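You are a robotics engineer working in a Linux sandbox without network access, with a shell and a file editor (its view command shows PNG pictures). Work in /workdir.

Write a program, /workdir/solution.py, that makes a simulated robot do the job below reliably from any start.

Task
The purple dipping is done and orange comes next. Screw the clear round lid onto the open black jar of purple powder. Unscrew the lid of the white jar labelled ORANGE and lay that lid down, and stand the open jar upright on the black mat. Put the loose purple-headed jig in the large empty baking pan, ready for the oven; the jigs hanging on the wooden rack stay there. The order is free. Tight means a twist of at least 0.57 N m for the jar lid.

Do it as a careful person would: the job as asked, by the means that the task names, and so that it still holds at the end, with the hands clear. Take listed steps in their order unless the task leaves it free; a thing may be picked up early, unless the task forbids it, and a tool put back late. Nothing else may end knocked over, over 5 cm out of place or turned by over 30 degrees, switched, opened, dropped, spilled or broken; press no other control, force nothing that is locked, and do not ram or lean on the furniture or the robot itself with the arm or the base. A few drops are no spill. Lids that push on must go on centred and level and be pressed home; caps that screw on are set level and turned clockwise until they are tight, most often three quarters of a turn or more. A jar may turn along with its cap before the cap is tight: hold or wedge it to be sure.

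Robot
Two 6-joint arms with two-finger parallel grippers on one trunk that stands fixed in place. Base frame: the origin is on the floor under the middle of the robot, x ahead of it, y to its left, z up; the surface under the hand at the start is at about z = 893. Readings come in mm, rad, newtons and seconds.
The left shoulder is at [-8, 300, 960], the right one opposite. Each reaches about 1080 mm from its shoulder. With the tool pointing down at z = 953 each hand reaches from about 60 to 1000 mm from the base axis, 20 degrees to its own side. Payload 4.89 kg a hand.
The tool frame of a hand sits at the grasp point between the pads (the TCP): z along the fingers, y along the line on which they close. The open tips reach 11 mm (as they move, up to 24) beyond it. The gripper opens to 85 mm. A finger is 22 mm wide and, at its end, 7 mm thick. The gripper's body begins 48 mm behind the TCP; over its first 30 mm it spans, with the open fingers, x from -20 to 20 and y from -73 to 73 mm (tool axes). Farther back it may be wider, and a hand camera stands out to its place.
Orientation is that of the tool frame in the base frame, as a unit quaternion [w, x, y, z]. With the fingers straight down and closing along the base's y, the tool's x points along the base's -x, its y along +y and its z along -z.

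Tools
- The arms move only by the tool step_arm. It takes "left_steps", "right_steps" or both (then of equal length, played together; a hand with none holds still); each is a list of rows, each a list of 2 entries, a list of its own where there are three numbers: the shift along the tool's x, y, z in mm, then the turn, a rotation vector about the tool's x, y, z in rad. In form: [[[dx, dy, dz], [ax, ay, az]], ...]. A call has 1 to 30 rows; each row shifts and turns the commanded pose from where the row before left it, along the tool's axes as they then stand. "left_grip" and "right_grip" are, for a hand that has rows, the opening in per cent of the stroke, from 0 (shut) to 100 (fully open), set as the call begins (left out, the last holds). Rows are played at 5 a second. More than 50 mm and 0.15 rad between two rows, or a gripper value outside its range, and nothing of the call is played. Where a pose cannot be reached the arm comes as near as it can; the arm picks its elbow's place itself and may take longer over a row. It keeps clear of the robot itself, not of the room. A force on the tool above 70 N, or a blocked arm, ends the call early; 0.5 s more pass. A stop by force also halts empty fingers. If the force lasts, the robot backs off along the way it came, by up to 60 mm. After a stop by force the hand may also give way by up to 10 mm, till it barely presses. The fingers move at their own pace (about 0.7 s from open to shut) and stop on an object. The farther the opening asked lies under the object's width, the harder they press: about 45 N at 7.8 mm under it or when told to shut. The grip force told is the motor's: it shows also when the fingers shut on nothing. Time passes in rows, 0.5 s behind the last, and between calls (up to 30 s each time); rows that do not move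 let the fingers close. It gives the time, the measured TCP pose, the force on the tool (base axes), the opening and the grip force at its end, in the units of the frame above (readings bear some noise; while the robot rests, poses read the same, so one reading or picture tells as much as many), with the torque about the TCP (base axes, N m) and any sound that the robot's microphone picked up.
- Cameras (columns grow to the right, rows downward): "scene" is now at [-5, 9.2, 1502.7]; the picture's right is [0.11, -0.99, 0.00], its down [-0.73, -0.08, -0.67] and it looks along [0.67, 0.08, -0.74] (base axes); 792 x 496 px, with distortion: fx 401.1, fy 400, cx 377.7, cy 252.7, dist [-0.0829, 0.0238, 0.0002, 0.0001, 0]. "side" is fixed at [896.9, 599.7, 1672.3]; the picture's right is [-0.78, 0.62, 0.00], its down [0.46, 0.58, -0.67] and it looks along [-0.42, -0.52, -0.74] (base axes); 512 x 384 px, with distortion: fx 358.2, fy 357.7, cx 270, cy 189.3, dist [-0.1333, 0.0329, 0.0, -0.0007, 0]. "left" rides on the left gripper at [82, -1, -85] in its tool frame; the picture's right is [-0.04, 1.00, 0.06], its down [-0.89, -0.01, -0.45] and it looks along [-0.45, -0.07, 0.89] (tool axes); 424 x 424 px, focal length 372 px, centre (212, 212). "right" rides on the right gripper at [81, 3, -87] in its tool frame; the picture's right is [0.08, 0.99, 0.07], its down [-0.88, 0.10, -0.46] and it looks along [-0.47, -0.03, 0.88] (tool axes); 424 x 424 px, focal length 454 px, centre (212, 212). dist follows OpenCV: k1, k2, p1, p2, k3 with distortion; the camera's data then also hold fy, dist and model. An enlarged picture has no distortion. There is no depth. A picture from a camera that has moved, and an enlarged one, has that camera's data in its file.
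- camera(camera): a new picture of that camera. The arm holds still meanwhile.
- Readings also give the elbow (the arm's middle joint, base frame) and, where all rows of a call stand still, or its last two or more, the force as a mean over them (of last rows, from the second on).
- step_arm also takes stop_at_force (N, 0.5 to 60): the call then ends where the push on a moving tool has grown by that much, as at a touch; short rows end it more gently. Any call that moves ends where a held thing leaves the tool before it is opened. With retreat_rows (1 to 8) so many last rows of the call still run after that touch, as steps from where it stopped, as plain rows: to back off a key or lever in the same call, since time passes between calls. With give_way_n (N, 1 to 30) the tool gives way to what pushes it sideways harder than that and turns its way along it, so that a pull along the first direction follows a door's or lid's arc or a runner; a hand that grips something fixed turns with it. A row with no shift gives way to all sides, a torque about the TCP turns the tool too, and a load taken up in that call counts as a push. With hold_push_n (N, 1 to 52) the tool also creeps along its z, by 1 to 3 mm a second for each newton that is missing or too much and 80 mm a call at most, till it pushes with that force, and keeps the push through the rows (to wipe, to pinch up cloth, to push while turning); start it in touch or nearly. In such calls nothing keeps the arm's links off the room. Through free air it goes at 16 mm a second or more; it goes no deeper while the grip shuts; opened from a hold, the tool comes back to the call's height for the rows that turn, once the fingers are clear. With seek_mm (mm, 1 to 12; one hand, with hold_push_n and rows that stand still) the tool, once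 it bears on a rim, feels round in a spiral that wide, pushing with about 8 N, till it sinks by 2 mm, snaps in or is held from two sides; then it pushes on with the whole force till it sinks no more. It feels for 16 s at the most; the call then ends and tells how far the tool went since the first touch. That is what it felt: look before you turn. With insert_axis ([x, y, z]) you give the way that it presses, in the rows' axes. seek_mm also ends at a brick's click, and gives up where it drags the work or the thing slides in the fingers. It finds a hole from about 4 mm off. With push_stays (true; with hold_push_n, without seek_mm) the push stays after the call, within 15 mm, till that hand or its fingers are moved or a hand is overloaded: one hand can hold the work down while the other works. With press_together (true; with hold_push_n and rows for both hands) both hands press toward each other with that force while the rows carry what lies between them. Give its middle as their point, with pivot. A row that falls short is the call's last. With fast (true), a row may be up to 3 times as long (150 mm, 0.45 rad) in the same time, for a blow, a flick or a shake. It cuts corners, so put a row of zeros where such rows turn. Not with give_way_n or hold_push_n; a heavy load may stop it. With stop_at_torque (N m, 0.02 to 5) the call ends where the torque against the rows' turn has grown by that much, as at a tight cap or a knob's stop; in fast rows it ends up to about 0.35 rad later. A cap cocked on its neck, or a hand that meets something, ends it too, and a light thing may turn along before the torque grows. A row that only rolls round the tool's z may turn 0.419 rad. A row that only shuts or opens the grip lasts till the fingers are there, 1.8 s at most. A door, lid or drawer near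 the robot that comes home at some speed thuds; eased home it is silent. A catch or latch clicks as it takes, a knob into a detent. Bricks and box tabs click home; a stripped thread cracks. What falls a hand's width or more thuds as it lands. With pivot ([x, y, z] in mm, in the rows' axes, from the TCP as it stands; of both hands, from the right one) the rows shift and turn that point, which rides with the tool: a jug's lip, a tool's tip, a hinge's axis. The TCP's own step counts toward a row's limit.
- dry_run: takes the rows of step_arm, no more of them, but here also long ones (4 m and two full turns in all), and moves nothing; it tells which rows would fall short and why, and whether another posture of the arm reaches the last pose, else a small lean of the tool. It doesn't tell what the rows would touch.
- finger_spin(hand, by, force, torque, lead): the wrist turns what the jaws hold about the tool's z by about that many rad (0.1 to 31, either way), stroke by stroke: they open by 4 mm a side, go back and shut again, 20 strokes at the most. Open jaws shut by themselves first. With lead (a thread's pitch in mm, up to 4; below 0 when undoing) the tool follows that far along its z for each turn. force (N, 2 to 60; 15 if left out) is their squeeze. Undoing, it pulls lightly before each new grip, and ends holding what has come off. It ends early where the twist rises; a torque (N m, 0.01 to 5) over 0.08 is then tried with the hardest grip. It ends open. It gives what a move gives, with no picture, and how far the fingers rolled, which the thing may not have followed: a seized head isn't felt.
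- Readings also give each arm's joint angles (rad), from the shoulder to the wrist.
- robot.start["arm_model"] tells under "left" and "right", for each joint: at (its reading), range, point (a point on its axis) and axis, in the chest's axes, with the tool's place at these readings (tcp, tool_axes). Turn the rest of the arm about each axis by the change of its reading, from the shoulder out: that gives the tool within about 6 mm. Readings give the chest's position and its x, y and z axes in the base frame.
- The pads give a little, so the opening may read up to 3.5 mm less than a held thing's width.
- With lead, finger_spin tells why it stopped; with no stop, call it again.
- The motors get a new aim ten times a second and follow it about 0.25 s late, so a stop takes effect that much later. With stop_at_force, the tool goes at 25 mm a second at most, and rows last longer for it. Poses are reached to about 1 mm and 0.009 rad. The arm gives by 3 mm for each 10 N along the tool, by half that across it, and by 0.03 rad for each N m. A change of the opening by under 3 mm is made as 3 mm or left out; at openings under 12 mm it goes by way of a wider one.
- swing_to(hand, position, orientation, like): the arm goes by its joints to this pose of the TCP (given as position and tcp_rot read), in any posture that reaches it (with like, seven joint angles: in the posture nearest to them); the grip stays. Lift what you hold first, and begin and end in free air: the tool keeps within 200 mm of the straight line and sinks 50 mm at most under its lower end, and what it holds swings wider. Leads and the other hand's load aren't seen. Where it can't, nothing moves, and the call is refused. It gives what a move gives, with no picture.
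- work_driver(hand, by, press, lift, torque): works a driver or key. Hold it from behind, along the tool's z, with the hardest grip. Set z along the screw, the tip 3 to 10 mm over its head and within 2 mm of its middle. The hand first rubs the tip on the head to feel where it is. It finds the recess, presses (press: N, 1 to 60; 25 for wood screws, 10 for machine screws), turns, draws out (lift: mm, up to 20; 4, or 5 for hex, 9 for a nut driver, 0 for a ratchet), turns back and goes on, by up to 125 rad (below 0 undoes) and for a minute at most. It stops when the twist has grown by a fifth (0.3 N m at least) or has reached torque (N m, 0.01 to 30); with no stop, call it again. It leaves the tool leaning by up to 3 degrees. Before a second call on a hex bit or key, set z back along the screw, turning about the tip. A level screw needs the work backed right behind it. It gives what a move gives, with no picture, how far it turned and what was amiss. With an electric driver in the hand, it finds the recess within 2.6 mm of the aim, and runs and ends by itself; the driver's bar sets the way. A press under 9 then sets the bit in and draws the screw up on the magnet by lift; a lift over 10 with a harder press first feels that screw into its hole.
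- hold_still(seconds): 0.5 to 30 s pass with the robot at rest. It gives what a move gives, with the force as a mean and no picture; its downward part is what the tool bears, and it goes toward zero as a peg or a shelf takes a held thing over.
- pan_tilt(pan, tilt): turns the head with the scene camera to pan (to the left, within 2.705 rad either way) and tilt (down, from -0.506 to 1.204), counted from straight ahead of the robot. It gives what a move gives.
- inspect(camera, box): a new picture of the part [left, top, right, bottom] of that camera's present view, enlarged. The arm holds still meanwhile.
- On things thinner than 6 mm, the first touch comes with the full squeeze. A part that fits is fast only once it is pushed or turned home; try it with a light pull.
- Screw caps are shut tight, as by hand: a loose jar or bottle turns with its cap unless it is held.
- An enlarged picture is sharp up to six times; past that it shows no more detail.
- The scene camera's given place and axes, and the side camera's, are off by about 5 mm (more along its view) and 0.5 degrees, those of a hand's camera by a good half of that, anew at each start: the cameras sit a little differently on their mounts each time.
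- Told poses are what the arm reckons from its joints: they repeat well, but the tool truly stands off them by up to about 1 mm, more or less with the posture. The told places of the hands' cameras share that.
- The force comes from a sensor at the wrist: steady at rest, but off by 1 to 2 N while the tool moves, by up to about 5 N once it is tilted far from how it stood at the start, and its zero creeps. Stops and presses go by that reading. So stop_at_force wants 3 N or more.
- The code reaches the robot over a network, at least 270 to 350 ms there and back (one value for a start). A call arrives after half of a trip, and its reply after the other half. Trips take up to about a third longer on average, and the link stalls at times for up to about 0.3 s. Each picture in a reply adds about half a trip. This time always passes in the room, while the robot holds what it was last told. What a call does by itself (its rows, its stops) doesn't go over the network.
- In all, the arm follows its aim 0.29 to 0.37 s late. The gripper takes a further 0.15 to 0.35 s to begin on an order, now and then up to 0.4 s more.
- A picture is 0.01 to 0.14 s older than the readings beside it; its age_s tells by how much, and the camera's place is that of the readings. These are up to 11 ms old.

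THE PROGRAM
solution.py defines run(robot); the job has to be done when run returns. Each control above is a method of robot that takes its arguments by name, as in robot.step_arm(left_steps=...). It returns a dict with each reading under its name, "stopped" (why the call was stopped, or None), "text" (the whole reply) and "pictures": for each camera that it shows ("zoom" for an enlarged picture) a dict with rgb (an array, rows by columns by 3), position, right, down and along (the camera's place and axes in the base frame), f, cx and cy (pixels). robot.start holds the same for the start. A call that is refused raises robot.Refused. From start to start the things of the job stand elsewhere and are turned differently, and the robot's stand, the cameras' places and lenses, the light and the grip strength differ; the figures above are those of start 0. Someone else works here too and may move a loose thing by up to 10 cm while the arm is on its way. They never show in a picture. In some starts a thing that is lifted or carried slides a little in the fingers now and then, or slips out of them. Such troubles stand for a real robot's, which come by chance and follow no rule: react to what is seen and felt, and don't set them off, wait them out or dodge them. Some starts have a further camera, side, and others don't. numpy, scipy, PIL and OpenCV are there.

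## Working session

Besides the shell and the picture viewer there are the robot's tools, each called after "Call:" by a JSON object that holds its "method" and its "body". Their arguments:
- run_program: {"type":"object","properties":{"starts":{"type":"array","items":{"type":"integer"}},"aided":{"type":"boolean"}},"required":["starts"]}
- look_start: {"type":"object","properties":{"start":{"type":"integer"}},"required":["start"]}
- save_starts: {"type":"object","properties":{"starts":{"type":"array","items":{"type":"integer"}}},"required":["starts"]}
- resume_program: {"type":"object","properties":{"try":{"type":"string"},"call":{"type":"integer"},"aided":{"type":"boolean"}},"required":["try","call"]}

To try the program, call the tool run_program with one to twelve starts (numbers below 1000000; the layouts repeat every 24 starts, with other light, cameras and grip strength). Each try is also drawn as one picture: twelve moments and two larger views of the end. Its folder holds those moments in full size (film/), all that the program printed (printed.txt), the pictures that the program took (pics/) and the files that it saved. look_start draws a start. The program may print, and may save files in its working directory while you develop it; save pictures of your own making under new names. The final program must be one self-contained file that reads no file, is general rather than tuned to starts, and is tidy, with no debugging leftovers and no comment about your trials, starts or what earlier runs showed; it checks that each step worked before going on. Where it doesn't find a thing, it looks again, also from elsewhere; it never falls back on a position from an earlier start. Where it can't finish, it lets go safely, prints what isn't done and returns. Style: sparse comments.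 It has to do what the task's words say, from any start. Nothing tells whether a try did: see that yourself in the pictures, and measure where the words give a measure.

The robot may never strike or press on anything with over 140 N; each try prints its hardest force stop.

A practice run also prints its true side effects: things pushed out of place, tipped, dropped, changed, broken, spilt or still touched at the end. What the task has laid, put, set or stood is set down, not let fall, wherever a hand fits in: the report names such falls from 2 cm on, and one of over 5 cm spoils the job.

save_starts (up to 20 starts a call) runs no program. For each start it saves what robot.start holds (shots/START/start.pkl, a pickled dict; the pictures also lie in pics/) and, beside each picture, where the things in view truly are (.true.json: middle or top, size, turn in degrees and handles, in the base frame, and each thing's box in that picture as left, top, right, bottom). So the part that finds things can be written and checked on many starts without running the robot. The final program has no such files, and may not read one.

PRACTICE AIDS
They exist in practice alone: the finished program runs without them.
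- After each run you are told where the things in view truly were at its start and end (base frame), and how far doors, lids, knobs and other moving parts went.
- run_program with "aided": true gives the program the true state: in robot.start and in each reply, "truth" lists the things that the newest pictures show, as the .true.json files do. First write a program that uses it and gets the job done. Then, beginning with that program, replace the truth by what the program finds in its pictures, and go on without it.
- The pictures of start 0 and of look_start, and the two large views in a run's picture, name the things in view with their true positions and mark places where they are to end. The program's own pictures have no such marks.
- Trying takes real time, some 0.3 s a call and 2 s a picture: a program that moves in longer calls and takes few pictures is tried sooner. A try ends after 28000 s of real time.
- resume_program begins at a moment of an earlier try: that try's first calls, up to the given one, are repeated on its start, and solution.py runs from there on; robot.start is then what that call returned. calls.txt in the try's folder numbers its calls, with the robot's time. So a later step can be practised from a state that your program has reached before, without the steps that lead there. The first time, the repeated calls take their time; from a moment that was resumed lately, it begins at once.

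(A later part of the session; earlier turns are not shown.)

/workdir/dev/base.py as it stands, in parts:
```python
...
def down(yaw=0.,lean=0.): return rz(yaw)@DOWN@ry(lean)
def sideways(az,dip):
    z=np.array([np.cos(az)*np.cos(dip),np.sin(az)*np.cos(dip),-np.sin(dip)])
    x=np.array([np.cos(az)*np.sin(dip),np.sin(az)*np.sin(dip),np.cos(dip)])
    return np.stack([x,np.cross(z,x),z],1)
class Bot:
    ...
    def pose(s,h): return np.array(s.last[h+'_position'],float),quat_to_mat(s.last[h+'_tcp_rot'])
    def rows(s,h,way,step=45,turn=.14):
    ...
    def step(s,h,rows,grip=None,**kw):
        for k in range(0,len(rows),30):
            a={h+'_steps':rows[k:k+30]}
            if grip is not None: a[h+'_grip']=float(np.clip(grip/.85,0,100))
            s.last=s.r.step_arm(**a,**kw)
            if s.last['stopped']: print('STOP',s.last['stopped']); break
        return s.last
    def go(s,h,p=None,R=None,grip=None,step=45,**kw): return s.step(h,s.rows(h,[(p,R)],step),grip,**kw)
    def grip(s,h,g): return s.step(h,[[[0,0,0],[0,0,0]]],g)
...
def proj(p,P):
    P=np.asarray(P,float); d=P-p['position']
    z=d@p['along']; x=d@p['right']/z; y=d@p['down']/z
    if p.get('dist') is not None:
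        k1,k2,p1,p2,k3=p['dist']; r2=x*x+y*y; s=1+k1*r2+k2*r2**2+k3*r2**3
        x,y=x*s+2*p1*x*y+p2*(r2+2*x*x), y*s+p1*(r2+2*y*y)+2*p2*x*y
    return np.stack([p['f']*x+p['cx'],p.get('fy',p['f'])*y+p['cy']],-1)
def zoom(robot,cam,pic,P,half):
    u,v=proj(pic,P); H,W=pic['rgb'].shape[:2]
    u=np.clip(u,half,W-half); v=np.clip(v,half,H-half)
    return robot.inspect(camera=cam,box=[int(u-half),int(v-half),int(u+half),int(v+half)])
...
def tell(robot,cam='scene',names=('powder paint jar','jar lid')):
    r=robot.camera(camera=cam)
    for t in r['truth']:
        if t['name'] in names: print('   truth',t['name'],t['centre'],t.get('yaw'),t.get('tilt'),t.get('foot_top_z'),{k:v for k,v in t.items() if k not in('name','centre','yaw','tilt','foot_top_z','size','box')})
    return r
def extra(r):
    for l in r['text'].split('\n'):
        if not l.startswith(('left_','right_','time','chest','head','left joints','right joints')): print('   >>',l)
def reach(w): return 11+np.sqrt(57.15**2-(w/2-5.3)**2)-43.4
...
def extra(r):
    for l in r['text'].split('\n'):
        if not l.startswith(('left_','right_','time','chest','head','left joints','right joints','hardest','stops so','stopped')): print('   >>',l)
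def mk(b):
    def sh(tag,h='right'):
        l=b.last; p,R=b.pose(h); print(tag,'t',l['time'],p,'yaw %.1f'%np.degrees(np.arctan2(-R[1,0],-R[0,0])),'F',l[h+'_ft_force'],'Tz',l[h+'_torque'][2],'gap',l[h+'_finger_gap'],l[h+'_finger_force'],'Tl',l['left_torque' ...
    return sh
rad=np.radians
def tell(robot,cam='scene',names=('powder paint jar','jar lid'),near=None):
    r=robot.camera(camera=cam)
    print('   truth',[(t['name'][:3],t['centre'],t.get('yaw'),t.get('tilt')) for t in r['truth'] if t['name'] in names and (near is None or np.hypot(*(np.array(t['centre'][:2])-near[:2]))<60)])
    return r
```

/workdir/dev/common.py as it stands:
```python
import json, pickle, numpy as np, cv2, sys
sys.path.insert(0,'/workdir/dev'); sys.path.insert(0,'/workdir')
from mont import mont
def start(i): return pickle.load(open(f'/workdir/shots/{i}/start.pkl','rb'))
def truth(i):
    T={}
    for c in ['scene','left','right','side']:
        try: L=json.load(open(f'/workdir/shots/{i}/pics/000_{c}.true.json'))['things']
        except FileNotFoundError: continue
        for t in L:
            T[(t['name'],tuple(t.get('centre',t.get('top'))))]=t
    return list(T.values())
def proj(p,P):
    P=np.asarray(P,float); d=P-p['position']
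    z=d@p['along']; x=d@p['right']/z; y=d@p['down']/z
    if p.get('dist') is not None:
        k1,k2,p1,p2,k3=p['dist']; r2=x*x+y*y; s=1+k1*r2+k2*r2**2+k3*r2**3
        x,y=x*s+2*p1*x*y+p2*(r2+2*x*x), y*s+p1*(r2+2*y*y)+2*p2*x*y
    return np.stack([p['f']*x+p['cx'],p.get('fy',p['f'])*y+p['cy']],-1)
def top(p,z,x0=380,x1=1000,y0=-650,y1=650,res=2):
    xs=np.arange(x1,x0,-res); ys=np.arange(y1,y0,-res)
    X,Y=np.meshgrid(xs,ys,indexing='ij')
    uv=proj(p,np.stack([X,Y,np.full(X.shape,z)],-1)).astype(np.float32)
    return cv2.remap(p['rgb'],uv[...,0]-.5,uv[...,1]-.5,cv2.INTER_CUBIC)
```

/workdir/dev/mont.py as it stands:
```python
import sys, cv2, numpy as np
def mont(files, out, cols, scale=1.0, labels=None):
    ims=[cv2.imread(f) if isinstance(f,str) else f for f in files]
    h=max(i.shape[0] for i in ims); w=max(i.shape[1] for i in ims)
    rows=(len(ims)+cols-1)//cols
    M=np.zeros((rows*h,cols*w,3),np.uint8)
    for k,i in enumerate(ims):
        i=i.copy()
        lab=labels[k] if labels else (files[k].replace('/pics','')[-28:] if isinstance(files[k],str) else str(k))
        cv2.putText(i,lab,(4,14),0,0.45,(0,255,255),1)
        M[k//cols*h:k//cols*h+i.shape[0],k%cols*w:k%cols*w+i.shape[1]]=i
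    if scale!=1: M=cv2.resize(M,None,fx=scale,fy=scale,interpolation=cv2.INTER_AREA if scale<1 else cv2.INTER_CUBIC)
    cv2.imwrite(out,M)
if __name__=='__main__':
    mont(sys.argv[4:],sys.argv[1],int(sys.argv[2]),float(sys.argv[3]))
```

Call:
{"method": "run_program", "body": {"starts": [0], "aided": true}}

```text
start 0: the program ran to its end; ended at 121 s after 75 calls; force stops 0; side effects: jar purple is still touched; jar purple/cap is still touched; picture: runs/006_start0/film.png
truly, at the start (base frame, mm): powder paint jar middle [523.0, -172.0, 930.0], turned 94.0 degrees; powder paint jar middle [591.0, -389.0, 928.0], turned -175.0 degrees; black bench mat top [616.0, -109.0, 895.0], turned 178.0 degrees; freshly painted jig middle [704.0, -356.0, 898.0], turned 179.0 degrees; baking pan middle [562.0, 284.0, 901.0], turned 6.0 degrees; jar lid middle [591.0, -389.0, 960.0], turned -175.0 degrees; jar lid middle [505.0, -41.0, 901.0], turned 178.0 degrees; tweezers leg middle [518.0, -316.0, 900.0], turned to -0.0 degrees (shut 0.0, open 4.0); long tweezers middle [529.0, -310.0, 900.0], turned -11.0 degrees; spare masking pin middle [547.0, -278.0, 897.0], turned -99.0 degrees; spare masking pin middle [538.0, -237.0, 897.0], turned -96.0 degrees; spare masking pin middle [520.0, -125.0, 897.0], turned -75.0 degrees; ball jig middle [610.0, -80.0, 899.0], turned -138.0 degrees; ball jig middle [644.0, -78.0, 899.0], turned -176.0 degrees; bench mat middle [616.0, -110.0, 894.0], turned 178.0 degrees; foam-lined jig box lid middle [708.0, -60.0, 918.0], turned to -0.0 degrees (shut 0.0, open 150.0)
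truly, at the end (base frame, mm): powder paint jar middle [524.0, -168.0, 931.0], turned 80.0 degrees; powder paint jar middle [591.0, -389.0, 928.0], turned -175.0 degrees; black bench mat top [616.0, -108.0, 895.0], turned 178.0 degrees; freshly painted jig middle [704.0, -356.0, 898.0], turned 179.0 degrees; baking pan middle [562.0, 284.0, 901.0], turned 6.0 degrees; jar lid middle [524.0, -168.0, 963.0], turned -96.0 degrees; spare masking pin middle [520.0, -125.0, 897.0], turned -75.0 degrees; spare masking pin middle [538.0, -237.0, 897.0], turned -96.0 degrees; bench mat middle [616.0, -110.0, 894.0], turned 178.0 degrees; ball jig middle [610.0, -79.0, 899.0], turned -138.0 degrees; spare masking pin middle [547.0, -278.0, 897.0], turned -99.0 degrees; long tweezers middle [529.0, -310.0, 900.0], turned -11.0 degrees; tweezers leg middle [518.0, -316.0, 900.0], turned to -0.0 degrees (shut 0.0, open 4.0); flat parts box middle [704.0, -262.0, 901.0], turned -149.0 degrees; flat parts box lid middle [705.0, -265.0, 912.0], turned to -0.0 degrees (shut 0.0, open 150.0); foam-lined jig box lid middle [708.0, -60.0, 918.0], turned to -0.0 degrees (shut 0.0, open 150.0)
truly, parts that move: tweezers leg turns from 0 (shut) to 4 (open) degrees: -0 at the start, -0 to -0 on the way, -0 at the end; foam-lined jig box lid turns from 0 (shut) to 150 (open) degrees: -0 at the start, -0 to -0 on the way, -0 at the end; flat parts box lid turns from 0 (shut) to 150 (open) degrees: -0 at the start, -0 to -0 on the way, -0 at the end
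t 83.4 [ 523.6 -171.2  976.6] yaw 78.4 F [2.9, 0.5, 1.7] Tz 0.05 gap 65.7 44.8 Tl -0.51
  inch t 85.0 [ 523.6 -171.3  976.5] yaw 76.9 F [3.8, 0.7, 1.3] Tz -0.01 gap 65.7 44.4 Tl -0.44
  inch t 86.6 [ 523.3 -171.2  976.5] yaw 75.5 F [2.6, 0.7, 2.2] Tz 0.04 gap 65.7 44.5 Tl -0.55
  inch t 88.1 [ 523.1 -171.   976.5] yaw 74.7 F [2.7, 0.9, 2.7] Tz 0.4 gap 65.7 44.1 Tl -0.85
  inch t 89.7 [ 523.  -170.6  976.5] yaw 73.7 F [-0.5, -0.7, 3.5] Tz 0.86 gap 65.7 45.1 Tl -1.26
  inch t 91.3 [ 522.8 -170.7  976.4] yaw 72.9 F [-1.3, -0.5, 3.6] Tz 1.23 gap 65.7 44.3 Tl -1.62
  inch t 92.8 [ 522.2 -170.5  976.4] yaw 72.2 F [-1.2, -0.2, 4.4] Tz 1.58 gap 65.7 44.5 Tl -2.02
  inch t 94.5 [ 521.9 -170.7  976.5] yaw 71.4 F [-2.8, -0.9, 4.0] Tz 2.02 gap 65.7 44.9 Tl -2.44
  inch t 96.1 [ 524.1 -172.3  977.6] yaw 70.6 F [1.4, -5.2, 3.3] Tz 2.33 gap 65.7 44.3 Tl -2.77
  inch t 97.7 [ 524.7 -173.   978.1] yaw 69.7 F [5.5, -7.1, 4.4] Tz 2.7 gap 65.7 44.4 Tl -3.11
   truth [('pow', [527.0, -171.0, 932.0], 75.0, 2), ('jar', [526.0, -170.0, 964.0], -112.0, 2)]
  back t 99.8 [ 523.2 -171.6  977. ] yaw 70.2 F [-0.4, -2.0, 5.0] Tz 2.31 gap 65.7 44.8 Tl -2.71
  back t 101.4 [ 521.9 -170.9  976.8] yaw 71.0 F [-1.9, -0.5, 5.3] Tz 1.88 gap 65.7 44.2 Tl -2.37
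  back t 102.9 [ 522.2 -170.8  976.8] yaw 71.9 F [-2.2, -0.9, 6.5] Tz 1.53 gap 65.7 44.6 Tl -1.99
  back t 104.5 [ 522.4 -170.9  976.7] yaw 72.6 F [0.1, -0.1, 5.4] Tz 1.15 gap 65.7 44.1 Tl -1.62
  back t 106.1 [ 522.4 -171.1  976.7] yaw 73.4 F [0.2, 0.0, 5.3] Tz 0.73 gap 65.7 44.9 Tl -1.18
  back t 107.6 [ 522.8 -171.1  976.7] yaw 74.3 F [0.5, 1.2, 5.2] Tz 0.29 gap 65.7 44.3 Tl -0.74
  back t 109.2 [ 523.3 -171.   976.8] yaw 75.2 F [0.8, 0.5, 5.1] Tz -0.04 gap 65.7 44.3 Tl -0.38
  back t 110.8 [ 523.2 -171.   976.7] yaw 76.6 F [2.7, 0.5, 4.0] Tz -0.06 gap 65.7 44.4 Tl -0.41
  back t 112.3 [ 523.3 -170.9  976.7] yaw 78.1 F [2.8, 1.0, 5.9] Tz -0.03 gap 65.7 45.0 Tl -0.45
  back t 113.9 [ 523.4 -170.9  976.7] yaw 79.6 F [2.0, 0.5, 4.9] Tz -0.03 gap 65.7 44.4 Tl -0.43
  back t 115.5 [ 523.5 -170.9  976.7] yaw 81.2 F [3.5, 0.5, 5.1] Tz -0.05 gap 65.7 45.0 Tl -0.44
  back t 117.1 [ 523.6 -170.8  976.7] yaw 82.7 F [2.9, 0.7, 4.8] Tz -0.07 gap 65.7 44.5 Tl -0.4
  back t 118.6 [ 523.6 -170.8  976.7] yaw 84.1 F [3.1, 0.7, 4.5] Tz -0.03 gap 65.7 44.7 Tl -0.43
  back t 120.2 [ 523.7 -170.8  976.7] yaw 85.7 F [3.8, 1.2, 4.8] Tz -0.04 gap 65.7 44.4 Tl -0.47
   truth [('pow', [524.0, -168.0, 931.0], 80.0, 1), ('jar', [524.0, -168.0, 963.0], -96.0, 1)]
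```

```bash
cd /workdir; d=$(ls -d runs/* | tail -1); cat $d/printed.txt | cut -c1-150 | head -52; python3 dev/mont.py view/a.png 2 0.8 $d/pics/*zoom.png
```

```text
pre t 17.9 [489.5 -59.6 944.8] yaw 45.6 F [0.8, -4.1, 5.0] Tz -0.47 gap 85.2 0.0 Tl -0.47
STOP stopped in row 13 (left hand): the force on the tool changed by as much as was asked; the commanded pose now lies on the row's line, as far along
touch (box: 934.6, body: 914.2) t 21.3 [489.5 -60.2 931.3] yaw 46.1 F [0.6, -4.2, 7.2] Tz -0.45 gap 85.2 0.2 Tl -0.45
left t 27.7 [ 527.8 -164.3  928.4] yaw 60.3 F [1.6, -2.7, 4.2] Tz -0.37 gap 85.2 0.0 Tl -0.37
left grip t 30.3 [ 527.8 -164.3  928.5] yaw 60.3 F [1.8, -2.7, 3.8] Tz -0.37 gap 57.2 44.8 Tl -0.37
   truth [('pow', [523.0, -172.0, 930.0], 94.0, 0), ('jar', [523.0, -172.0, 1007.0], 178.0, 0)]
near t 32.0 [ 523.  -171.9  988.3] yaw 89.9 F [-0.8, 0.2, -0.2] Tz 0.02 gap 65.7 44.3 Tl -0.37
STOP stopped in row 11 (right hand): the force on the tool changed by as much as was asked; the commanded pose now lies on the row's line, as far alon
seat t 35.0 [ 523.3 -172.   977.8] yaw 90.0 F [-0.2, -0.2, 0.9] Tz 0.03 gap 65.7 44.6 Tl -0.42
   truth [('pow', [523.0, -172.0, 930.0], 94.0, 0), ('jar', [523.0, -172.0, 965.0], 178.0, 0)]
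turn t 37.6 [ 523.  -171.9  977.3] yaw 30.3 F [-1.4, 0.7, 0.7] Tz 0.03 gap 65.7 45.1 Tl -0.38
   truth [('pow', [523.0, -172.0, 930.0], 94.0, 0), ('jar', [523.0, -172.0, 965.0], 118.0, 0)]
  regrip t 43.6 [ 523.2 -172.1  977.3] yaw 89.8 F [-0.2, 0.5, 0.9] Tz 0.01 gap 64.7 44.8 Tl -0.4
turn t 45.2 [ 522.8 -171.8  976.7] yaw 30.1 F [-0.9, 0.9, 2.9] Tz 0.03 gap 64.7 44.7 Tl -0.4
   truth [('pow', [523.0, -172.0, 930.0], 94.0, 0), ('jar', [523.0, -172.0, 964.0], 58.0, 0)]
  regrip t 51.2 [ 523.5 -171.8  976.8] yaw 90.1 F [-2.1, 1.5, 2.0] Tz 0.01 gap 65.3 44.7 Tl -0.44
turn t 52.8 [ 523.1 -171.7  976.2] yaw 29.8 F [-0.6, 0.3, 3.9] Tz 0.01 gap 65.3 44.6 Tl -0.44
   truth [('pow', [523.0, -172.0, 930.0], 94.0, 0), ('jar', [523.0, -172.0, 963.0], -3.0, 0)]
  regrip t 58.8 [ 523.1 -171.8  975.6] yaw 90.2 F [0.1, 0.0, 0.7] Tz 0.02 gap 65.7 44.6 Tl -0.41
turn t 60.4 [ 523.1 -171.6  975. ] yaw 29.8 F [-0.5, 1.0, 0.1] Tz 0.01 gap 65.7 44.4 Tl -0.43
   truth [('pow', [523.0, -172.0, 930.0], 94.0, 0), ('jar', [523.0, -172.0, 963.0], -63.0, 0)]
  regrip t 66.4 [ 523.2 -171.7  975.4] yaw 90.0 F [0.6, 1.0, 0.4] Tz 0.01 gap 64.7 44.5 Tl -0.46
STOP stopped in row 3 (right hand): the torque grew by the amount asked; the commanded pose is now the measured one
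turn t 67.9 [ 523.5 -169.4  975.2] yaw 56.3 F [3.7, 8.4, 0.7] Tz 0.01 gap 64.7 44.9 Tl -0.39
   truth [('pow', [523.0, -170.0, 930.0], 80.0, 0), ('jar', [523.0, -170.0, 963.0], -95.0, 0)]
  regrip t 75.1 [ 524.  -170.9  976.7] yaw 85.7 F [2.8, -0.1, 1.3] Tz 0.02 gap 65.7 44.8 Tl -0.49
  inch t 77.2 [ 523.8 -171.   976.6] yaw 84.5 F [2.9, 0.5, 1.3] Tz 0.03 gap 65.7 44.7 Tl -0.48
  inch t 78.7 [ 523.8 -171.   976.7] yaw 83.1 F [2.3, 0.1, 2.3] Tz 0.04 gap 65.7 44.5 Tl -0.49
  inch t 80.3 [ 523.6 -171.   976.6] yaw 81.5 F [1.9, 0.6, 2.4] Tz 0.06 gap 65.7 44.3 Tl -0.49
  inch t 81.8 [ 523.6 -171.   976.6] yaw 79.9 F [2.5, 0.3, 2.4] Tz 0.03 gap 65.7 45.0 Tl -0.49
  inch t 83.4 [ 523.6 -171.2  976.6] yaw 78.4 F [2.9, 0.5, 1.7] Tz 0.05 gap 65.7 44.8 Tl -0.51
  inch t 85.0 [ 523.6 -171.3  976.5] yaw 76.9 F [3.8, 0.7, 1.3] Tz -0.01 gap 65.7 44.4 Tl -0.44
  inch t 86.6 [ 523.3 -171.2  976.5] yaw 75.5 F [2.6, 0.7, 2.2] Tz 0.04 gap 65.7 44.5 Tl -0.55
  inch t 88.1 [ 523.1 -171.   976.5] yaw 74.7 F [2.7, 0.9, 2.7] Tz 0.4 gap 65.7 44.1 Tl -0.85
  inch t 89.7 [ 523.  -170.6  976.5] yaw 73.7 F [-0.5, -0.7, 3.5] Tz 0.86 gap 65.7 45.1 Tl -1.26
  inch t 91.3 [ 522.8 -170.7  976.4] yaw 72.9 F [-1.3, -0.5, 3.6] Tz 1.23 gap 65.7 44.3 Tl -1.62
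  inch t 92.8 [ 522.2 -170.5  976.4] yaw 72.2 F [-1.2, -0.2, 4.4] Tz 1.58 gap 65.7 44.5 Tl -2.02
  inch t 94.5 [ 521.9 -170.7  976.5] yaw 71.4 F [-2.8, -0.9, 4.0] Tz 2.02 gap 65.7 44.9 Tl -2.44
  inch t 96.1 [ 524.1 -172.3  977.6] yaw 70.6 F [1.4, -5.2, 3.3] Tz 2.33 gap 65.7 44.3 Tl -2.77
  inch t 97.7 [ 524.7 -173.   978.1] yaw 69.7 F [5.5, -7.1, 4.4] Tz 2.7 gap 65.7 44.4 Tl -3.11
   truth [('pow', [527.0, -171.0, 932.0], 75.0, 2), ('jar', [526.0, -170.0, 964.0], -112.0, 2)]
  back t 99.8 [ 523.2 -171.6  977. ] yaw 70.2 F [-0.4, -2.0, 5.0] Tz 2.31 gap 65.7 44.8 Tl -2.71
  back t 101.4 [ 521.9 -170.9  976.8] yaw 71.0 F [-1.9, -0.5, 5.3] Tz 1.88 gap 65.7 44.2 Tl -2.37
  back t 102.9 [ 522.2 -170.8  976.8] yaw 71.9 F [-2.2, -0.9, 6.5] Tz 1.53 gap 65.7 44.6 Tl -1.99
  back t 104.5 [ 522.4 -170.9  976.7] yaw 72.6 F [0.1, -0.1, 5.4] Tz 1.15 gap 65.7 44.1 Tl -1.62
  back t 106.1 [ 522.4 -171.1  976.7] yaw 73.4 F [0.2, 0.0, 5.3] Tz 0.73 gap 65.7 44.9 Tl -1.18
  back t 107.6 [ 522.8 -171.1  976.7] yaw 74.3 F [0.5, 1.2, 5.2] Tz 0.29 gap 65.7 44.3 Tl -0.74
  back t 109.2 [ 523.3 -171.   976.8] yaw 75.2 F [0.8, 0.5, 5.1] Tz -0.04 gap 65.7 44.3 Tl -0.38
  back t 110.8 [ 523.2 -171.   976.7] yaw 76.6 F [2.7, 0.5, 4.0] Tz -0.06 gap 65.7 44.4 Tl -0.41
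  back t 112.3 [ 523.3 -170.9  976.7] yaw 78.1 F [2.8, 1.0, 5.9] Tz -0.03 gap 65.7 45.0 Tl -0.45
  back t 113.9 [ 523.4 -170.9  976.7] yaw 79.6 F [2.0, 0.5, 4.9] Tz -0.03 gap 65.7 44.4 Tl -0.43
  back t 115.5 [ 523.5 -170.9  976.7] yaw 81.2 F [3.5, 0.5, 5.1] Tz -0.05 gap 65.7 45.0 Tl -0.44
```

View /workdir/view/a.png

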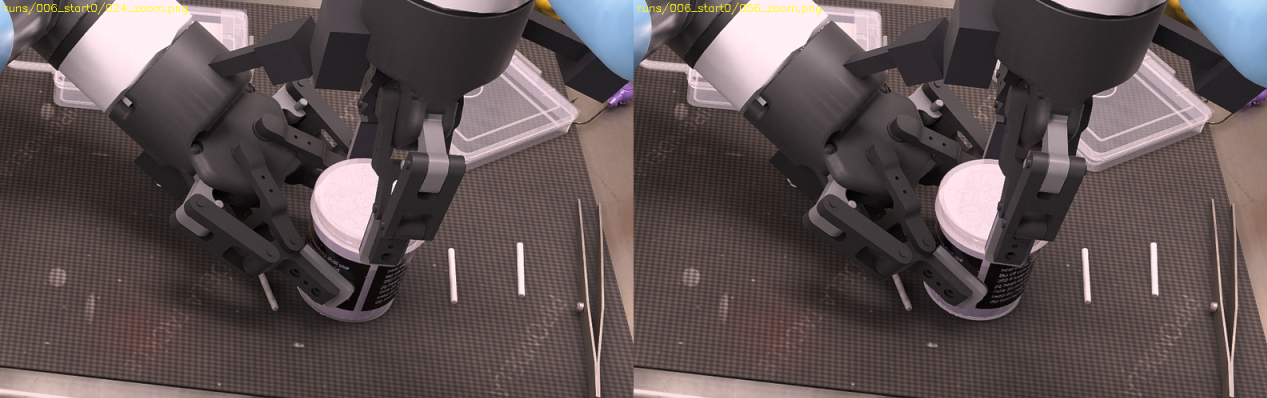

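```bash
cd /workdir; cat > dev/e5.py <<'E'
def run(robot):
    b=Bot(robot); sh=mk(b)
    def inch(n,a,tag,lim=9):
        out=[]
        for k in range(n):
            b.step('right',[[[0,0,0],[0,0,rad(a)]],Z,Z]); extra(b.last); p,R=b.pose('right'); out.append((round(np.degrees(np.arctan2(-R[1,0],-R[0,0])).item(),1),b.last['right_torque'][2]))
            if abs(out[-1][1])>lim: break
        print(tag,out); tell(robot,'left',near=J)
    b.go('left',[540,250,1100],down(rad(60)))
    b.go('right',[591,-389,1050],down(rad(60)),grip=85)
    b.go('right',[591,-389,954+reach(66)-3]); b.grip('right',0); sh('grip')
    J=np.array([600,10,895.])
    b.go('right',[591,-389,1070]); sh('lifted'); b.go('right',[600,10,1070]); b.go('right',[600,10,980]); b.go('right',[600,10,965],step=1.5,stop_at_force=5); sh('down')
    b.grip('right',78); b.go('right',[600,10,956.5+reach(66)+1.5],down(rad(60)))
    az=rad(-100); R=sideways(az,rad(25)); d=np.array([np.cos(az),np.sin(az),0]); g=J+[0,0,34]-d*7
    b.go('left',g-d*90+[0,0,80],R); b.go('left',g-d*60+[0,0,10]); b.go('left',g,step=15); sh('left',h='left')
    b.grip('left',0); sh('left grip',h='left'); b.grip('right',0); sh('grip')
    p=tell(robot,near=J)['pictures']['scene']
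    inch(12,-1,'undo')
    inch(16,1,'do',.8)
    inch(10,-1,'undo')
    inch(16,1,'do',.8)
    b.grip('right',78); b.last=robot.hold_still(seconds=3); tell(robot,'left',near=J); b.grip('right',0)
    inch(10,-1,'undo')
    b.go('right',None,down(rad(100)))
    b.last=robot.finger_spin(hand='right',by=1.2,force=20,torque=0.8,lead=3); sh('spin'); print(b.last['stopped']); tell(robot,'left',near=J)
    b.go('right',None,down(rad(50))); b.grip('right',0)
    inch(8,-1,'undo')
    for k in range(7):
        b.go('right',b.pose('right')[0]+[0,0,.5],down(rad(110))); sh('turn')
        b.step('right',[[[0,0,-2],[0,0,0]],Z,Z]); sh('  pull'); tell(robot,'left',near=J)
        b.step('right',[[[0,0,2],[0,0,0]]])
        b.grip('right',76);  b.go('right',None,down(rad(50))); b.grip('right',0)
    b.step('right',[[[0,0,-5],[0,0,0]]]*8,stop_at_force=10); sh('off'); tell(robot,'left',near=J)
    zoom(robot,'scene',p,[600,30,980],60)
E
cat dev/base.py dev/e5.py > solution.py
```

```text
(no output)
```

Call:
{"method": "run_program", "body": {"starts": [0], "aided": true}}

```text
start 0: the program ran to its end; ended at 260 s after 149 calls; force stops 0; side effects: jar orange is still touched; jar orange/cap is still touched; picture: runs/007_start0/film.png
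truly, at the start (base frame, mm): powder paint jar middle [523.0, -172.0, 930.0], turned 94.0 degrees; powder paint jar middle [591.0, -389.0, 928.0], turned -175.0 degrees; black bench mat top [616.0, -109.0, 895.0], turned 178.0 degrees; freshly painted jig middle [704.0, -356.0, 898.0], turned 179.0 degrees; baking pan middle [562.0, 284.0, 901.0], turned 6.0 degrees; jar lid middle [591.0, -389.0, 960.0], turned -175.0 degrees; jar lid middle [505.0, -41.0, 901.0], turned 178.0 degrees; tweezers leg middle [518.0, -316.0, 900.0], turned to -0.0 degrees (shut 0.0, open 4.0); long tweezers middle [529.0, -310.0, 900.0], turned -11.0 degrees; spare masking pin middle [547.0, -278.0, 897.0], turned -99.0 degrees; spare masking pin middle [538.0, -237.0, 897.0], turned -96.0 degrees; spare masking pin middle [520.0, -125.0, 897.0], turned -75.0 degrees; ball jig middle [610.0, -80.0, 899.0], turned -138.0 degrees; ball jig middle [644.0, -78.0, 899.0], turned -176.0 degrees; bench mat middle [616.0, -110.0, 894.0], turned 178.0 degrees; foam-lined jig box lid middle [708.0, -60.0, 918.0], turned to -0.0 degrees (shut 0.0, open 150.0)
truly, at the end (base frame, mm): powder paint jar middle [523.0, -172.0, 930.0], turned 94.0 degrees; powder paint jar middle [600.0, 10.0, 930.0], turned -176.0 degrees; black bench mat top [616.0, -108.0, 895.0], turned 178.0 degrees; freshly painted jig middle [704.0, -356.0, 898.0], turned 179.0 degrees; baking pan middle [562.0, 284.0, 901.0], turned 6.0 degrees; jar lid middle [599.0, 11.0, 1005.0], turned -116.0 degrees; ball jig middle [610.0, -80.0, 898.0], turned -138.0 degrees; jar lid middle [505.0, -41.0, 901.0], turned 178.0 degrees; ball jig middle [644.0, -78.0, 898.0], turned -176.0 degrees; foam-lined jig box middle [708.0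, -36.0, 904.0], turned 178.0 degrees; hard foam pad middle [708.0, -55.0, 905.0], turned 178.0 degrees; foam-lined jig box lid middle [708.0, -60.0, 918.0], turned to -0.0 degrees (shut 0.0, open 150.0); bench mat middle [616.0, -110.0, 894.0], turned 178.0 degrees; spare masking pin middle [520.0, -125.0, 897.0], turned -75.0 degrees; spare masking pin middle [538.0, -237.0, 897.0], turned -96.0 degrees; heavy ball jig middle [818.0, 189.0, 901.0], turned -96.0 degrees
truly, parts that move: tweezers leg turns from 0 (shut) to 4 (open) degrees: -0 at the start, -0 to -0 on the way, -0 at the end; foam-lined jig box lid turns from 0 (shut) to 150 (open) degrees: -0 at the start, -0 to -0 on the way, -0 at the end; flat parts box lid turns from 0 (shut) to 150 (open) degrees: -0 at the start, -0 to -0 on the way, -0 at the end; left oven door turns from 0 (shut) to 105 (open) degrees: 0 at the start, 0 to 0 on the way, 0 at the end
o the torque asked for
   truth [('pow', [599.0, 10.0, 930.0], -176.0, 0), ('jar', [600.0, 10.0, 963.0], -176.0, 0)]
undo [(51.1, -0.07), (52.3, -0.05), (53.2, -0.03), (54.1, -0.03), (55.3, -0.06), (56.2, -0.06), (57.1, -0.05), (58.0, -0.06)]
   truth [('pow', [599.0, 10.0, 930.0], -176.0, 0), ('jar', [599.0, 10.0, 963.0], -169.0, 0)]
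turn t 172.8 [599.5  11.7 978.3] yaw 110.4 F [0.2, -1.3, 4.4] Tz -0.03 gap 64.7 44.5 Tl -0.42
  pull t 174.4 [599.6  11.5 978.4] yaw 110.4 F [1.3, -0.1, -2.9] Tz -0.01 gap 64.7 44.1 Tl -0.46
   truth [('pow', [600.0, 10.0, 930.0], -176.0, 0), ('jar', [600.0, 10.0, 963.0], -116.0, 1)]
turn t 185.5 [599.6  11.6 978.4] yaw 110.0 F [0.8, -1.7, 0.0] Tz -0.01 gap 65.7 44.4 Tl -0.47
  pull t 187.1 [599.6  11.6 979.2] yaw 110.0 F [1.2, -0.1, -4.7] Tz 0.01 gap 65.7 44.9 Tl -0.47
   truth [('pow', [600.0, 10.0, 931.0], -176.0, 0), ('jar', [600.0, 10.0, 965.0], -56.0, 0)]
turn t 197.9 [599.2  11.2 979.6] yaw 110.2 F [3.4, 0.5, -1.2] Tz -0.02 gap 65.7 44.3 Tl -0.47
  pull t 199.5 [599.4  11.1 979.6] yaw 110.1 F [1.4, 0.2, -4.2] Tz 0.0 gap 65.7 45.1 Tl -0.44
   truth [('pow', [599.0, 10.0, 930.0], -176.0, 0), ('jar', [600.0, 10.0, 964.0], 4.0, 0)]
turn t 210.1 [599.3  11.7 980.4] yaw 110.0 F [0.8, 0.9, -0.6] Tz 0.0 gap 65.3 44.1 Tl -0.44
  pull t 211.7 [599.4  11.7 980.4] yaw 110.0 F [0.3, -3.1, -1.6] Tz 0.0 gap 65.3 44.4 Tl -0.48
   truth [('pow', [599.0, 11.0, 930.0], -176.0, 0), ('jar', [600.0, 11.0, 965.0], 64.0, 0)]
turn t 222.5 [599.   11.6 980.7] yaw 109.8 F [-0.2, 0.8, -0.2] Tz 0.02 gap 65.7 45.0 Tl -0.5
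  pull t 224.0 [599.   11.7 982.9] yaw 109.8 F [-0.4, 0.8, -0.2] Tz 0.01 gap 65.7 44.6 Tl -0.51
   truth [('pow', [599.0, 10.0, 930.0], -176.0, 0), ('jar', [599.0, 10.0, 967.0], 124.0, 0)]
turn t 234.6 [599.4  11.7 981.7] yaw 110.0 F [-0.1, 0.2, 0.2] Tz -0.02 gap 65.7 44.1 Tl -0.49
  pull t 236.2 [599.6  11.9 983.6] yaw 109.8 F [-0.3, 0.2, -0.1] Tz 0.01 gap 65.7 44.6 Tl -0.47
   truth [('pow', [600.0, 10.0, 930.0], -176.0, 0), ('jar', [600.0, 10.0, 967.0], -177.0, 1)]
turn t 246.9 [599.1  11.6 982.1] yaw 110.2 F [-0.3, 0.6, 0.3] Tz 0.0 gap 65.3 44.3 Tl -0.48
  pull t 248.5 [599.   11.6 984.2] yaw 110.1 F [-0.8, 1.0, 0.1] Tz -0.01 gap 65.3 43.8 Tl -0.47
   truth [('pow', [600.0, 10.0, 930.0], -176.0, 0), ('jar', [599.0, 10.0, 967.0], -117.0, 1)]
off t 259.3 [ 599.    11.9 1022.5] yaw 49.9 F [0.0, 0.5, 0.2] Tz -0.01 gap 65.7 43.5 Tl -0.48
   truth [('pow', [600.0, 10.0, 930.0], -176.0, 0), ('jar', [599.0, 11.0, 1005.0], -116.0, 1)]
```

```bash
cd /workdir; d=$(ls -d runs/* | tail -1); cat $d/printed.txt | cut -c1-350 | head -30
```

```text
grip t 8.9 [ 590.8 -389.1  968.8] yaw 59.7 F [-0.2, 0.4, 0.1] Tz 0.0 gap 65.3 44.5 Tl 0.0
lifted t 10.5 [ 591.  -389.  1070.2] yaw 59.7 F [-0.5, 0.6, -0.8] Tz 0.0 gap 65.3 44.4 Tl 0.01
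STOP stopped in row 10 (right hand): the force on the tool changed by as much as was asked; the commanded pose now lies on the row's line, as far along as the tool got
down t 19.2 [600.   10.4 971.3] yaw 59.7 F [-1.2, 0.0, 0.8] Tz 0.01 gap 65.3 44.5 Tl 0.0
left t 28.2 [600.7  16.6 928.8] yaw 79.7 F [2.8, -4.2, 2.1] Tz -0.51 gap 85.2 0.1 Tl -0.51
left grip t 30.6 [600.8  16.8 928.9] yaw 79.7 F [2.8, -3.9, 2.1] Tz -0.49 gap 56.4 45.1 Tl -0.49
grip t 33.0 [599.8  10.  975.8] yaw 60.4 F [-1.2, 1.7, 0.3] Tz 0.02 gap 65.7 43.8 Tl -0.47
   truth [('pow', [600.0, 9.0, 930.0], -175.0, 0), ('jar', [600.0, 9.0, 963.0], -175.0, 0)]
undo [(60.7, -0.06), (62.2, -0.05), (63.2, -0.03), (64.2, 0.05), (65.3, 0.05), (66.2, 0.0), (67.2, -0.05), (68.0, -0.05), (68.9, -0.05), (70.1, -0.04), (71.1, -0.03), (72.0, -0.05)]
   truth [('pow', [600.0, 9.0, 930.0], -175.0, 0), ('jar', [600.0, 9.0, 963.0], -164.0, 0)]
do [(71.6, 0.07), (70.2, 0.04), (69.3, 0.07), (68.4, 0.06), (67.6, 0.07), (66.2, 0.06), (65.3, 0.07), (64.4, 0.06), (63.4, 0.06), (62.5, 0.06), (61.2, 0.07), (60.3, 0.08), (59.7, 0.36), (59.2, 0.57), (58.7, 0.81)]
   truth [('pow', [600.0, 10.0, 930.0], -177.0, 0), ('jar', [600.0, 10.0, 963.0], -177.0, 0)]
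undo [(59.1, 0.58), (59.6, 0.23), (60.1, 0.02), (61.0, -0.06), (62.0, -0.05), (63.1, -0.04), (64.0, -0.04), (64.8, -0.06), (66.2, -0.04), (67.2, -0.05)]
   truth [('pow', [600.0, 10.0, 930.0], -175.0, 0), ('jar', [600.0, 10.0, 963.0], -168.0, 0)]
do [(66.3, 0.05), (65.4, 0.06), (64.5, 0.06), (63.6, 0.04), (62.4, 0.05), (61.5, 0.07), (60.7, 0.06), (59.6, 0.2), (59.2, 0.47), (58.6, 0.79), (58.2, 1.02)]
   truth [('pow', [599.0, 9.0, 930.0], -177.0, 0), ('jar', [600.0, 10.0, 963.0], -177.0, 0)]
   truth [('pow', [600.0, 10.0, 930.0], -175.0, 0), ('jar', [600.0, 10.0, 963.0], -175.0, 0)]
undo [(57.2, -0.05), (58.2, -0.01), (59.1, -0.06), (60.0, -0.05), (60.9, -0.06), (62.3, -0.07), (63.2, -0.07), (64.0, -0.04), (65.0, -0.05), (65.9, -0.05)]
   truth [('pow', [600.0, 9.0, 930.0], -175.0, 0), ('jar', [600.0, 9.0, 963.0], -166.0, 0)]
spin t 152.1 [599.4  11.4 976.9] yaw 90.6 F [0.2, 0.2, 0.4] Tz 0.02 gap 80.3 0.1 Tl -0.51
   >> fingers rolled: 0.663
   >> strokes: 2
the twist at the wrist rose to the torque asked for
   truth [('pow', [599.0, 10.0, 930.0], -176.0, 0), ('jar', [600.0, 10.0, 963.0], -176.0, 0)]
undo [(51.1, -0.07), (52.3, -0.05), (53.2, -0.03), (54.1, -0.03), (55.3, -0.06), (56.2, -0.06), (57.1, -0.05), (58.0, -0.06)]
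   truth [('pow', [599.0, 10.0, 930.0], -176.0, 0), ('jar', [599.0, 10.0, 963.0], -169.0, 0)]
turn t 172.8 [599.5  11.7 978.3] yaw 110.4 F [0.2, -1.3, 4.4] Tz -0.03 gap 64.7 44.5 Tl -0.42
  pull t 174.4 [599.6  11.5 978.4] yaw 110.4 F [1.3, -0.1, -2.9] Tz -0.01 gap 64.7 44.1 Tl -0.46
   truth [('pow', [600.0, 10.0, 930.0], -176.0, 0), ('jar', [600.0, 10.0, 963.0], -116.0, 1)]
turn t 185.5 [599.6  11.6 978.4] yaw 110.0 F [0.8, -1.7, 0.0] Tz -0.01 gap 65.7 44.4 Tl -0.47
```

```bash
cd /workdir
cat > dev/e6.py <<'E'
def overhead(robot,pic,c,z,hx,hy):
    P=np.array([[c[0]+a*hx,c[1]+d*hy,z+e] for a in(-1,1) for d in(-1,1) for e in (0,80)])
    uv=proj(pic,P); H,W=pic['rgb'].shape[:2]
    lo=np.clip(uv.min(0),0,[W,H]); hi=np.clip(uv.max(0),0,[W,H])
    return robot.inspect(camera='scene',box=[int(lo[0]),int(lo[1]),int(hi[0]),int(hi[1])])
def run(robot):
    b=Bot(robot); D={'start':robot.start}
    T=robot.start['truth']; mat=[t for t in T if t['name']=='black bench mat'][0]; z0=mat['top'][2]
    pr,Rr=b.pose('right'); camt=Rr.T@(robot.start['pictures']['right']['position']-pr)
    b.go('right',[330,-430,max(pr[2],z0+280)],down(0)); b.go('left',[330,480,max(b.pose('left')[0][2],z0+280)],down(0))
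    b.last=robot.pan_tilt(pan=0.03,tilt=float(np.arctan2(1500-z0,620)))
    D['scene']=r=robot.camera(camera='scene'); pic=r['pictures']['scene']; T=r['truth']
    m=np.array(mat['top'])
    D['mat']=overhead(robot,pic,m,z0,200,260); D['rightside']=overhead(robot,pic,m+[10,-280,0],z0,190,190); D['pan']=overhead(robot,pic,m+[-60,420,0],z0,240,300)
    T=T+D['mat']['truth']+D['rightside']['truth']
    def pick(n,f): return [t for t in T if t['name']==n and t['centre'][0]<850 and f(t)][0]
    white=pick('jar lid',lambda t:t['centre'][2]>z0+40); lid=pick('jar lid',lambda t:t['centre'][2]<z0+40)
    black=pick('powder paint jar',lambda t:abs(t['centre'][1]-white['centre'][1])>20); jig=pick('freshly painted jig',lambda t:1)
    def view(name,t,yaws):
        for y in yaws:
            R=down(rad(y)); c=np.array([t['centre'][0],t['centre'][1],t['foot_top_z'][1]])
            p=c+R@(np.array([85,0,-200])-camt)
            cur=b.pose('right')
            way=[(p,R)]
            b.step('right',b.rows('right',way)); extra(b.last)
            r=robot.camera(camera='right'); r['pose']=b.pose('right'); D.setdefault(name,[]).append(r)
    view('lid',lid,(-45,130)); view('black',black,(130,-45)); view('white',white,(-45,130)); view('jig',jig,(20,-50))
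    pickle.dump(D,open('data.pkl','wb'))
E
cat dev/base.py dev/e6.py > solution.py
```

```text
(no output)
```

Call:
{"method": "run_program", "body": {"starts": [96,97], "aided": true}}

```text
start 96: the program crashed; ended at 8 s after 7 calls; force stops 0; side effects: none; picture: runs/008_start96/film.png
truly, at the start (base frame, mm): powder paint jar middle [523.0, -172.0, 930.0], turned 94.0 degrees; powder paint jar middle [591.0, -389.0, 928.0], turned -175.0 degrees; black bench mat top [616.0, -109.0, 895.0], turned 178.0 degrees; freshly painted jig middle [704.0, -356.0, 898.0], turned 179.0 degrees; baking pan middle [562.0, 284.0, 901.0], turned 6.0 degrees; jar lid middle [591.0, -389.0, 960.0], turned -175.0 degrees; tweezers leg middle [518.0, -316.0, 900.0], turned to -0.0 degrees (shut 0.0, open 4.0); long tweezers middle [529.0, -310.0, 900.0], turned -11.0 degrees; spare masking pin middle [547.0, -278.0, 897.0], turned -99.0 degrees; spare masking pin middle [538.0, -237.0, 897.0], turned -96.0 degrees; jar lid middle [505.0, -41.0, 901.0], turned 178.0 degrees; spare masking pin middle [520.0, -125.0, 897.0], turned -75.0 degrees; ball jig middle [610.0, -80.0, 899.0], turned -138.0 degrees; flat parts box lid middle [705.0, -265.0, 912.0], turned to -0.0 degrees (shut 0.0, open 150.0); flat parts box middle [704.0, -262.0, 901.0], turned -149.0 degrees; split ring middle [710.0, -268.0, 900.0], turned 178.0 degrees
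truly, at the end (base frame, mm): powder paint jar middle [523.0, -172.0, 930.0], turned 94.0 degrees; powder paint jar middle [591.0, -389.0, 928.0], turned -175.0 degrees; black bench mat top [616.0, -109.0, 895.0], turned 178.0 degrees; freshly painted jig middle [704.0, -356.0, 898.0], turned 179.0 degrees; baking pan middle [562.0, 284.0, 901.0], turned 6.0 degrees; jar lid middle [591.0, -389.0, 960.0], turned -175.0 degrees; tweezers leg middle [518.0, -316.0, 900.0], turned to -0.0 degrees (shut 0.0, open 4.0); long tweezers middle [529.0, -310.0, 900.0], turned -11.0 degrees; spare masking pin middle [547.0, -278.0, 897.0], turned -99.0 degrees; spare masking pin middle [538.0, -237.0, 897.0], turned -96.0 degrees; forceps handle middle [607.0, 553.0, 895.0], turned to -0.0 degrees (shut 0.0, open 30.0); locking forceps middle [618.0, 579.0, 895.0], turned 122.0 degrees; jig with eyes middle [642.0, -710.0, 1239.0], turned 149.0 degrees; fan switch middle [447.0, 639.0, 801.0], turned to -0.0 degrees (shut 0.0, open 50.0)
truly, parts that move: tweezers leg turns from 0 (shut) to 4 (open) degrees: -0 at the start, -0 to -0 on the way, -0 at the end; flat parts box lid turns from 0 (shut) to 150 (open) degrees: -0 at the start, -0 to -0 on the way, -0 at the end; foam-lined jig box lid turns from 0 (shut) to 150 (open) degrees: -0 at the start, -0 to -0 on the way, -0 at the end; forceps handle turns from 0 (shut) to 30 (open) degrees: -0 at the start, -0 to -0 on the way, -0 at the end; fan switch turns from 0 (shut) to 50 (open) degrees: -0 at the start, -0 to -0 on the way, -0 at the end
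Traceback (most recent call last):
  File "solution.py", line 89, in run
    white=pick('jar lid',lambda t:t['centre'][2]>z0+40); lid=pick('jar lid',lambda t:t['centre'][2]<z0+40)
                                                             ~~~~^^^^^^^^^^^^^^^^^^^^^^^^^^^^^^^^^^^^^^^^^
  File "solution.py", line 88, in pick
    def pick(n,f): return [t for t in T if t['name']==n and t['centre'][0]<850 and f(t)][0]
                          ~~~~~~~~~~~~~~~~~~~~~~~~~~~~~~~~~~~~~~~~~~~~~~~~~~~~~~~~~~~~~~^^^
IndexError: list index out of range

start 97: the program crashed; ended at 9 s after 7 calls; force stops 0; side effects: none; picture: runs/008_start97/film.png
truly, at the start (base frame, mm): powder paint jar middle [500.0, -221.0, 912.0], turned -9.0 degrees; powder paint jar middle [602.0, -439.0, 910.0], turned -178.0 degrees; black bench mat top [639.0, -126.0, 878.0], turned 176.0 degrees; freshly painted jig middle [718.0, -376.0, 880.0], turned 177.0 degrees; baking pan middle [591.0, 262.0, 883.0], turned -96.0 degrees; jar lid middle [602.0, -439.0, 942.0], turned -178.0 degrees; tweezers leg middle [558.0, -311.0, 882.0], turned to -0.0 degrees (shut 0.0, open 4.0); long tweezers middle [571.0, -309.0, 882.0], turned -28.0 degrees; spare masking pin middle [565.0, -293.0, 879.0], turned -101.0 degrees; jar lid middle [532.0, -55.0, 883.0], turned 176.0 degrees; spare masking pin middle [557.0, -251.0, 879.0], turned -98.0 degrees; spare masking pin middle [544.0, -139.0, 879.0], turned -77.0 degrees; ball jig middle [634.0, -97.0, 881.0], turned -140.0 degrees; flat parts box lid middle [723.0, -285.0, 894.0], turned to -0.0 degrees (shut 0.0, open 150.0); bench mat middle [639.0, -128.0, 876.0], turned 176.0 degrees; flat parts box middle [721.0, -282.0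, 884.0], turned -151.0 degrees
truly, at the end (base frame, mm): powder paint jar middle [500.0, -221.0, 912.0], turned -9.0 degrees; powder paint jar middle [602.0, -439.0, 910.0], turned -178.0 degrees; black bench mat top [639.0, -126.0, 878.0], turned 176.0 degrees; freshly painted jig middle [718.0, -376.0, 880.0], turned 177.0 degrees; baking pan middle [591.0, 262.0, 883.0], turned -96.0 degrees; jar lid middle [602.0, -439.0, 942.0], turned -178.0 degrees; tweezers leg middle [558.0, -311.0, 882.0], turned to -0.0 degrees (shut 0.0, open 4.0); long tweezers middle [571.0, -309.0, 882.0], turned -28.0 degrees; forceps handle middle [588.0, 506.0, 877.0], turned to -0.0 degrees (shut 0.0, open 30.0); spare masking pin middle [565.0, -293.0, 879.0], turned -101.0 degrees; locking forceps middle [600.0, 532.0, 877.0], turned 117.0 degrees; spare masking pin middle [557.0, -251.0, 879.0], turned -98.0 degrees
truly, parts that move: tweezers leg turns from 0 (shut) to 4 (open) degrees: -0 at the start, -0 to -0 on the way, -0 at the end; flat parts box lid turns from 0 (shut) to 150 (open) degrees: -0 at the start, -0 to -0 on the way, -0 at the end; forceps handle turns from 0 (shut) to 30 (open) degrees: -0 at the start, -0 to -0 on the way, -0 at the end
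Traceback (most recent call last):
  File "solution.py", line 89, in run
    white=pick('jar lid',lambda t:t['centre'][2]>z0+40); lid=pick('jar lid',lambda t:t['centre'][2]<z0+40)
                                                             ~~~~^^^^^^^^^^^^^^^^^^^^^^^^^^^^^^^^^^^^^^^^^
  File "solution.py", line 88, in pick
    def pick(n,f): return [t for t in T if t['name']==n and t['centre'][0]<850 and f(t)][0]
                          ~~~~~~~~~~~~~~~~~~~~~~~~~~~~~~~~~~~~~~~~~~~~~~~~~~~~~~~~~~~~~~^^^
IndexError: list index out of range
```

```bash
cd /workdir; d=$(ls -d runs/* | tail -1); python3 dev/mont.py view/a.png 2 0.75 $(ls $d/pics/*{scene,zoom}.png | grep -v 000_);  python3 dev/mont.py view/b.png 4 0.7 $(ls $d/pics/*right.png | grep -v 000_)
```

```text
Traceback (most recent call last):
  File "/workdir/dev/mont.py", line 15, in <module>
    mont(sys.argv[4:],sys.argv[1],int(sys.argv[2]),float(sys.argv[3]))
    ~~~~^^^^^^^^^^^^^^^^^^^^^^^^^^^^^^^^^^^^^^^^^^^^^^^^^^^^^^^^^^^^^^
  File "/workdir/dev/mont.py", line 4, in mont
    h=max(i.shape[0] for i in ims); w=max(i.shape[1] for i in ims)
ValueError: max() iterable argument is empty
```

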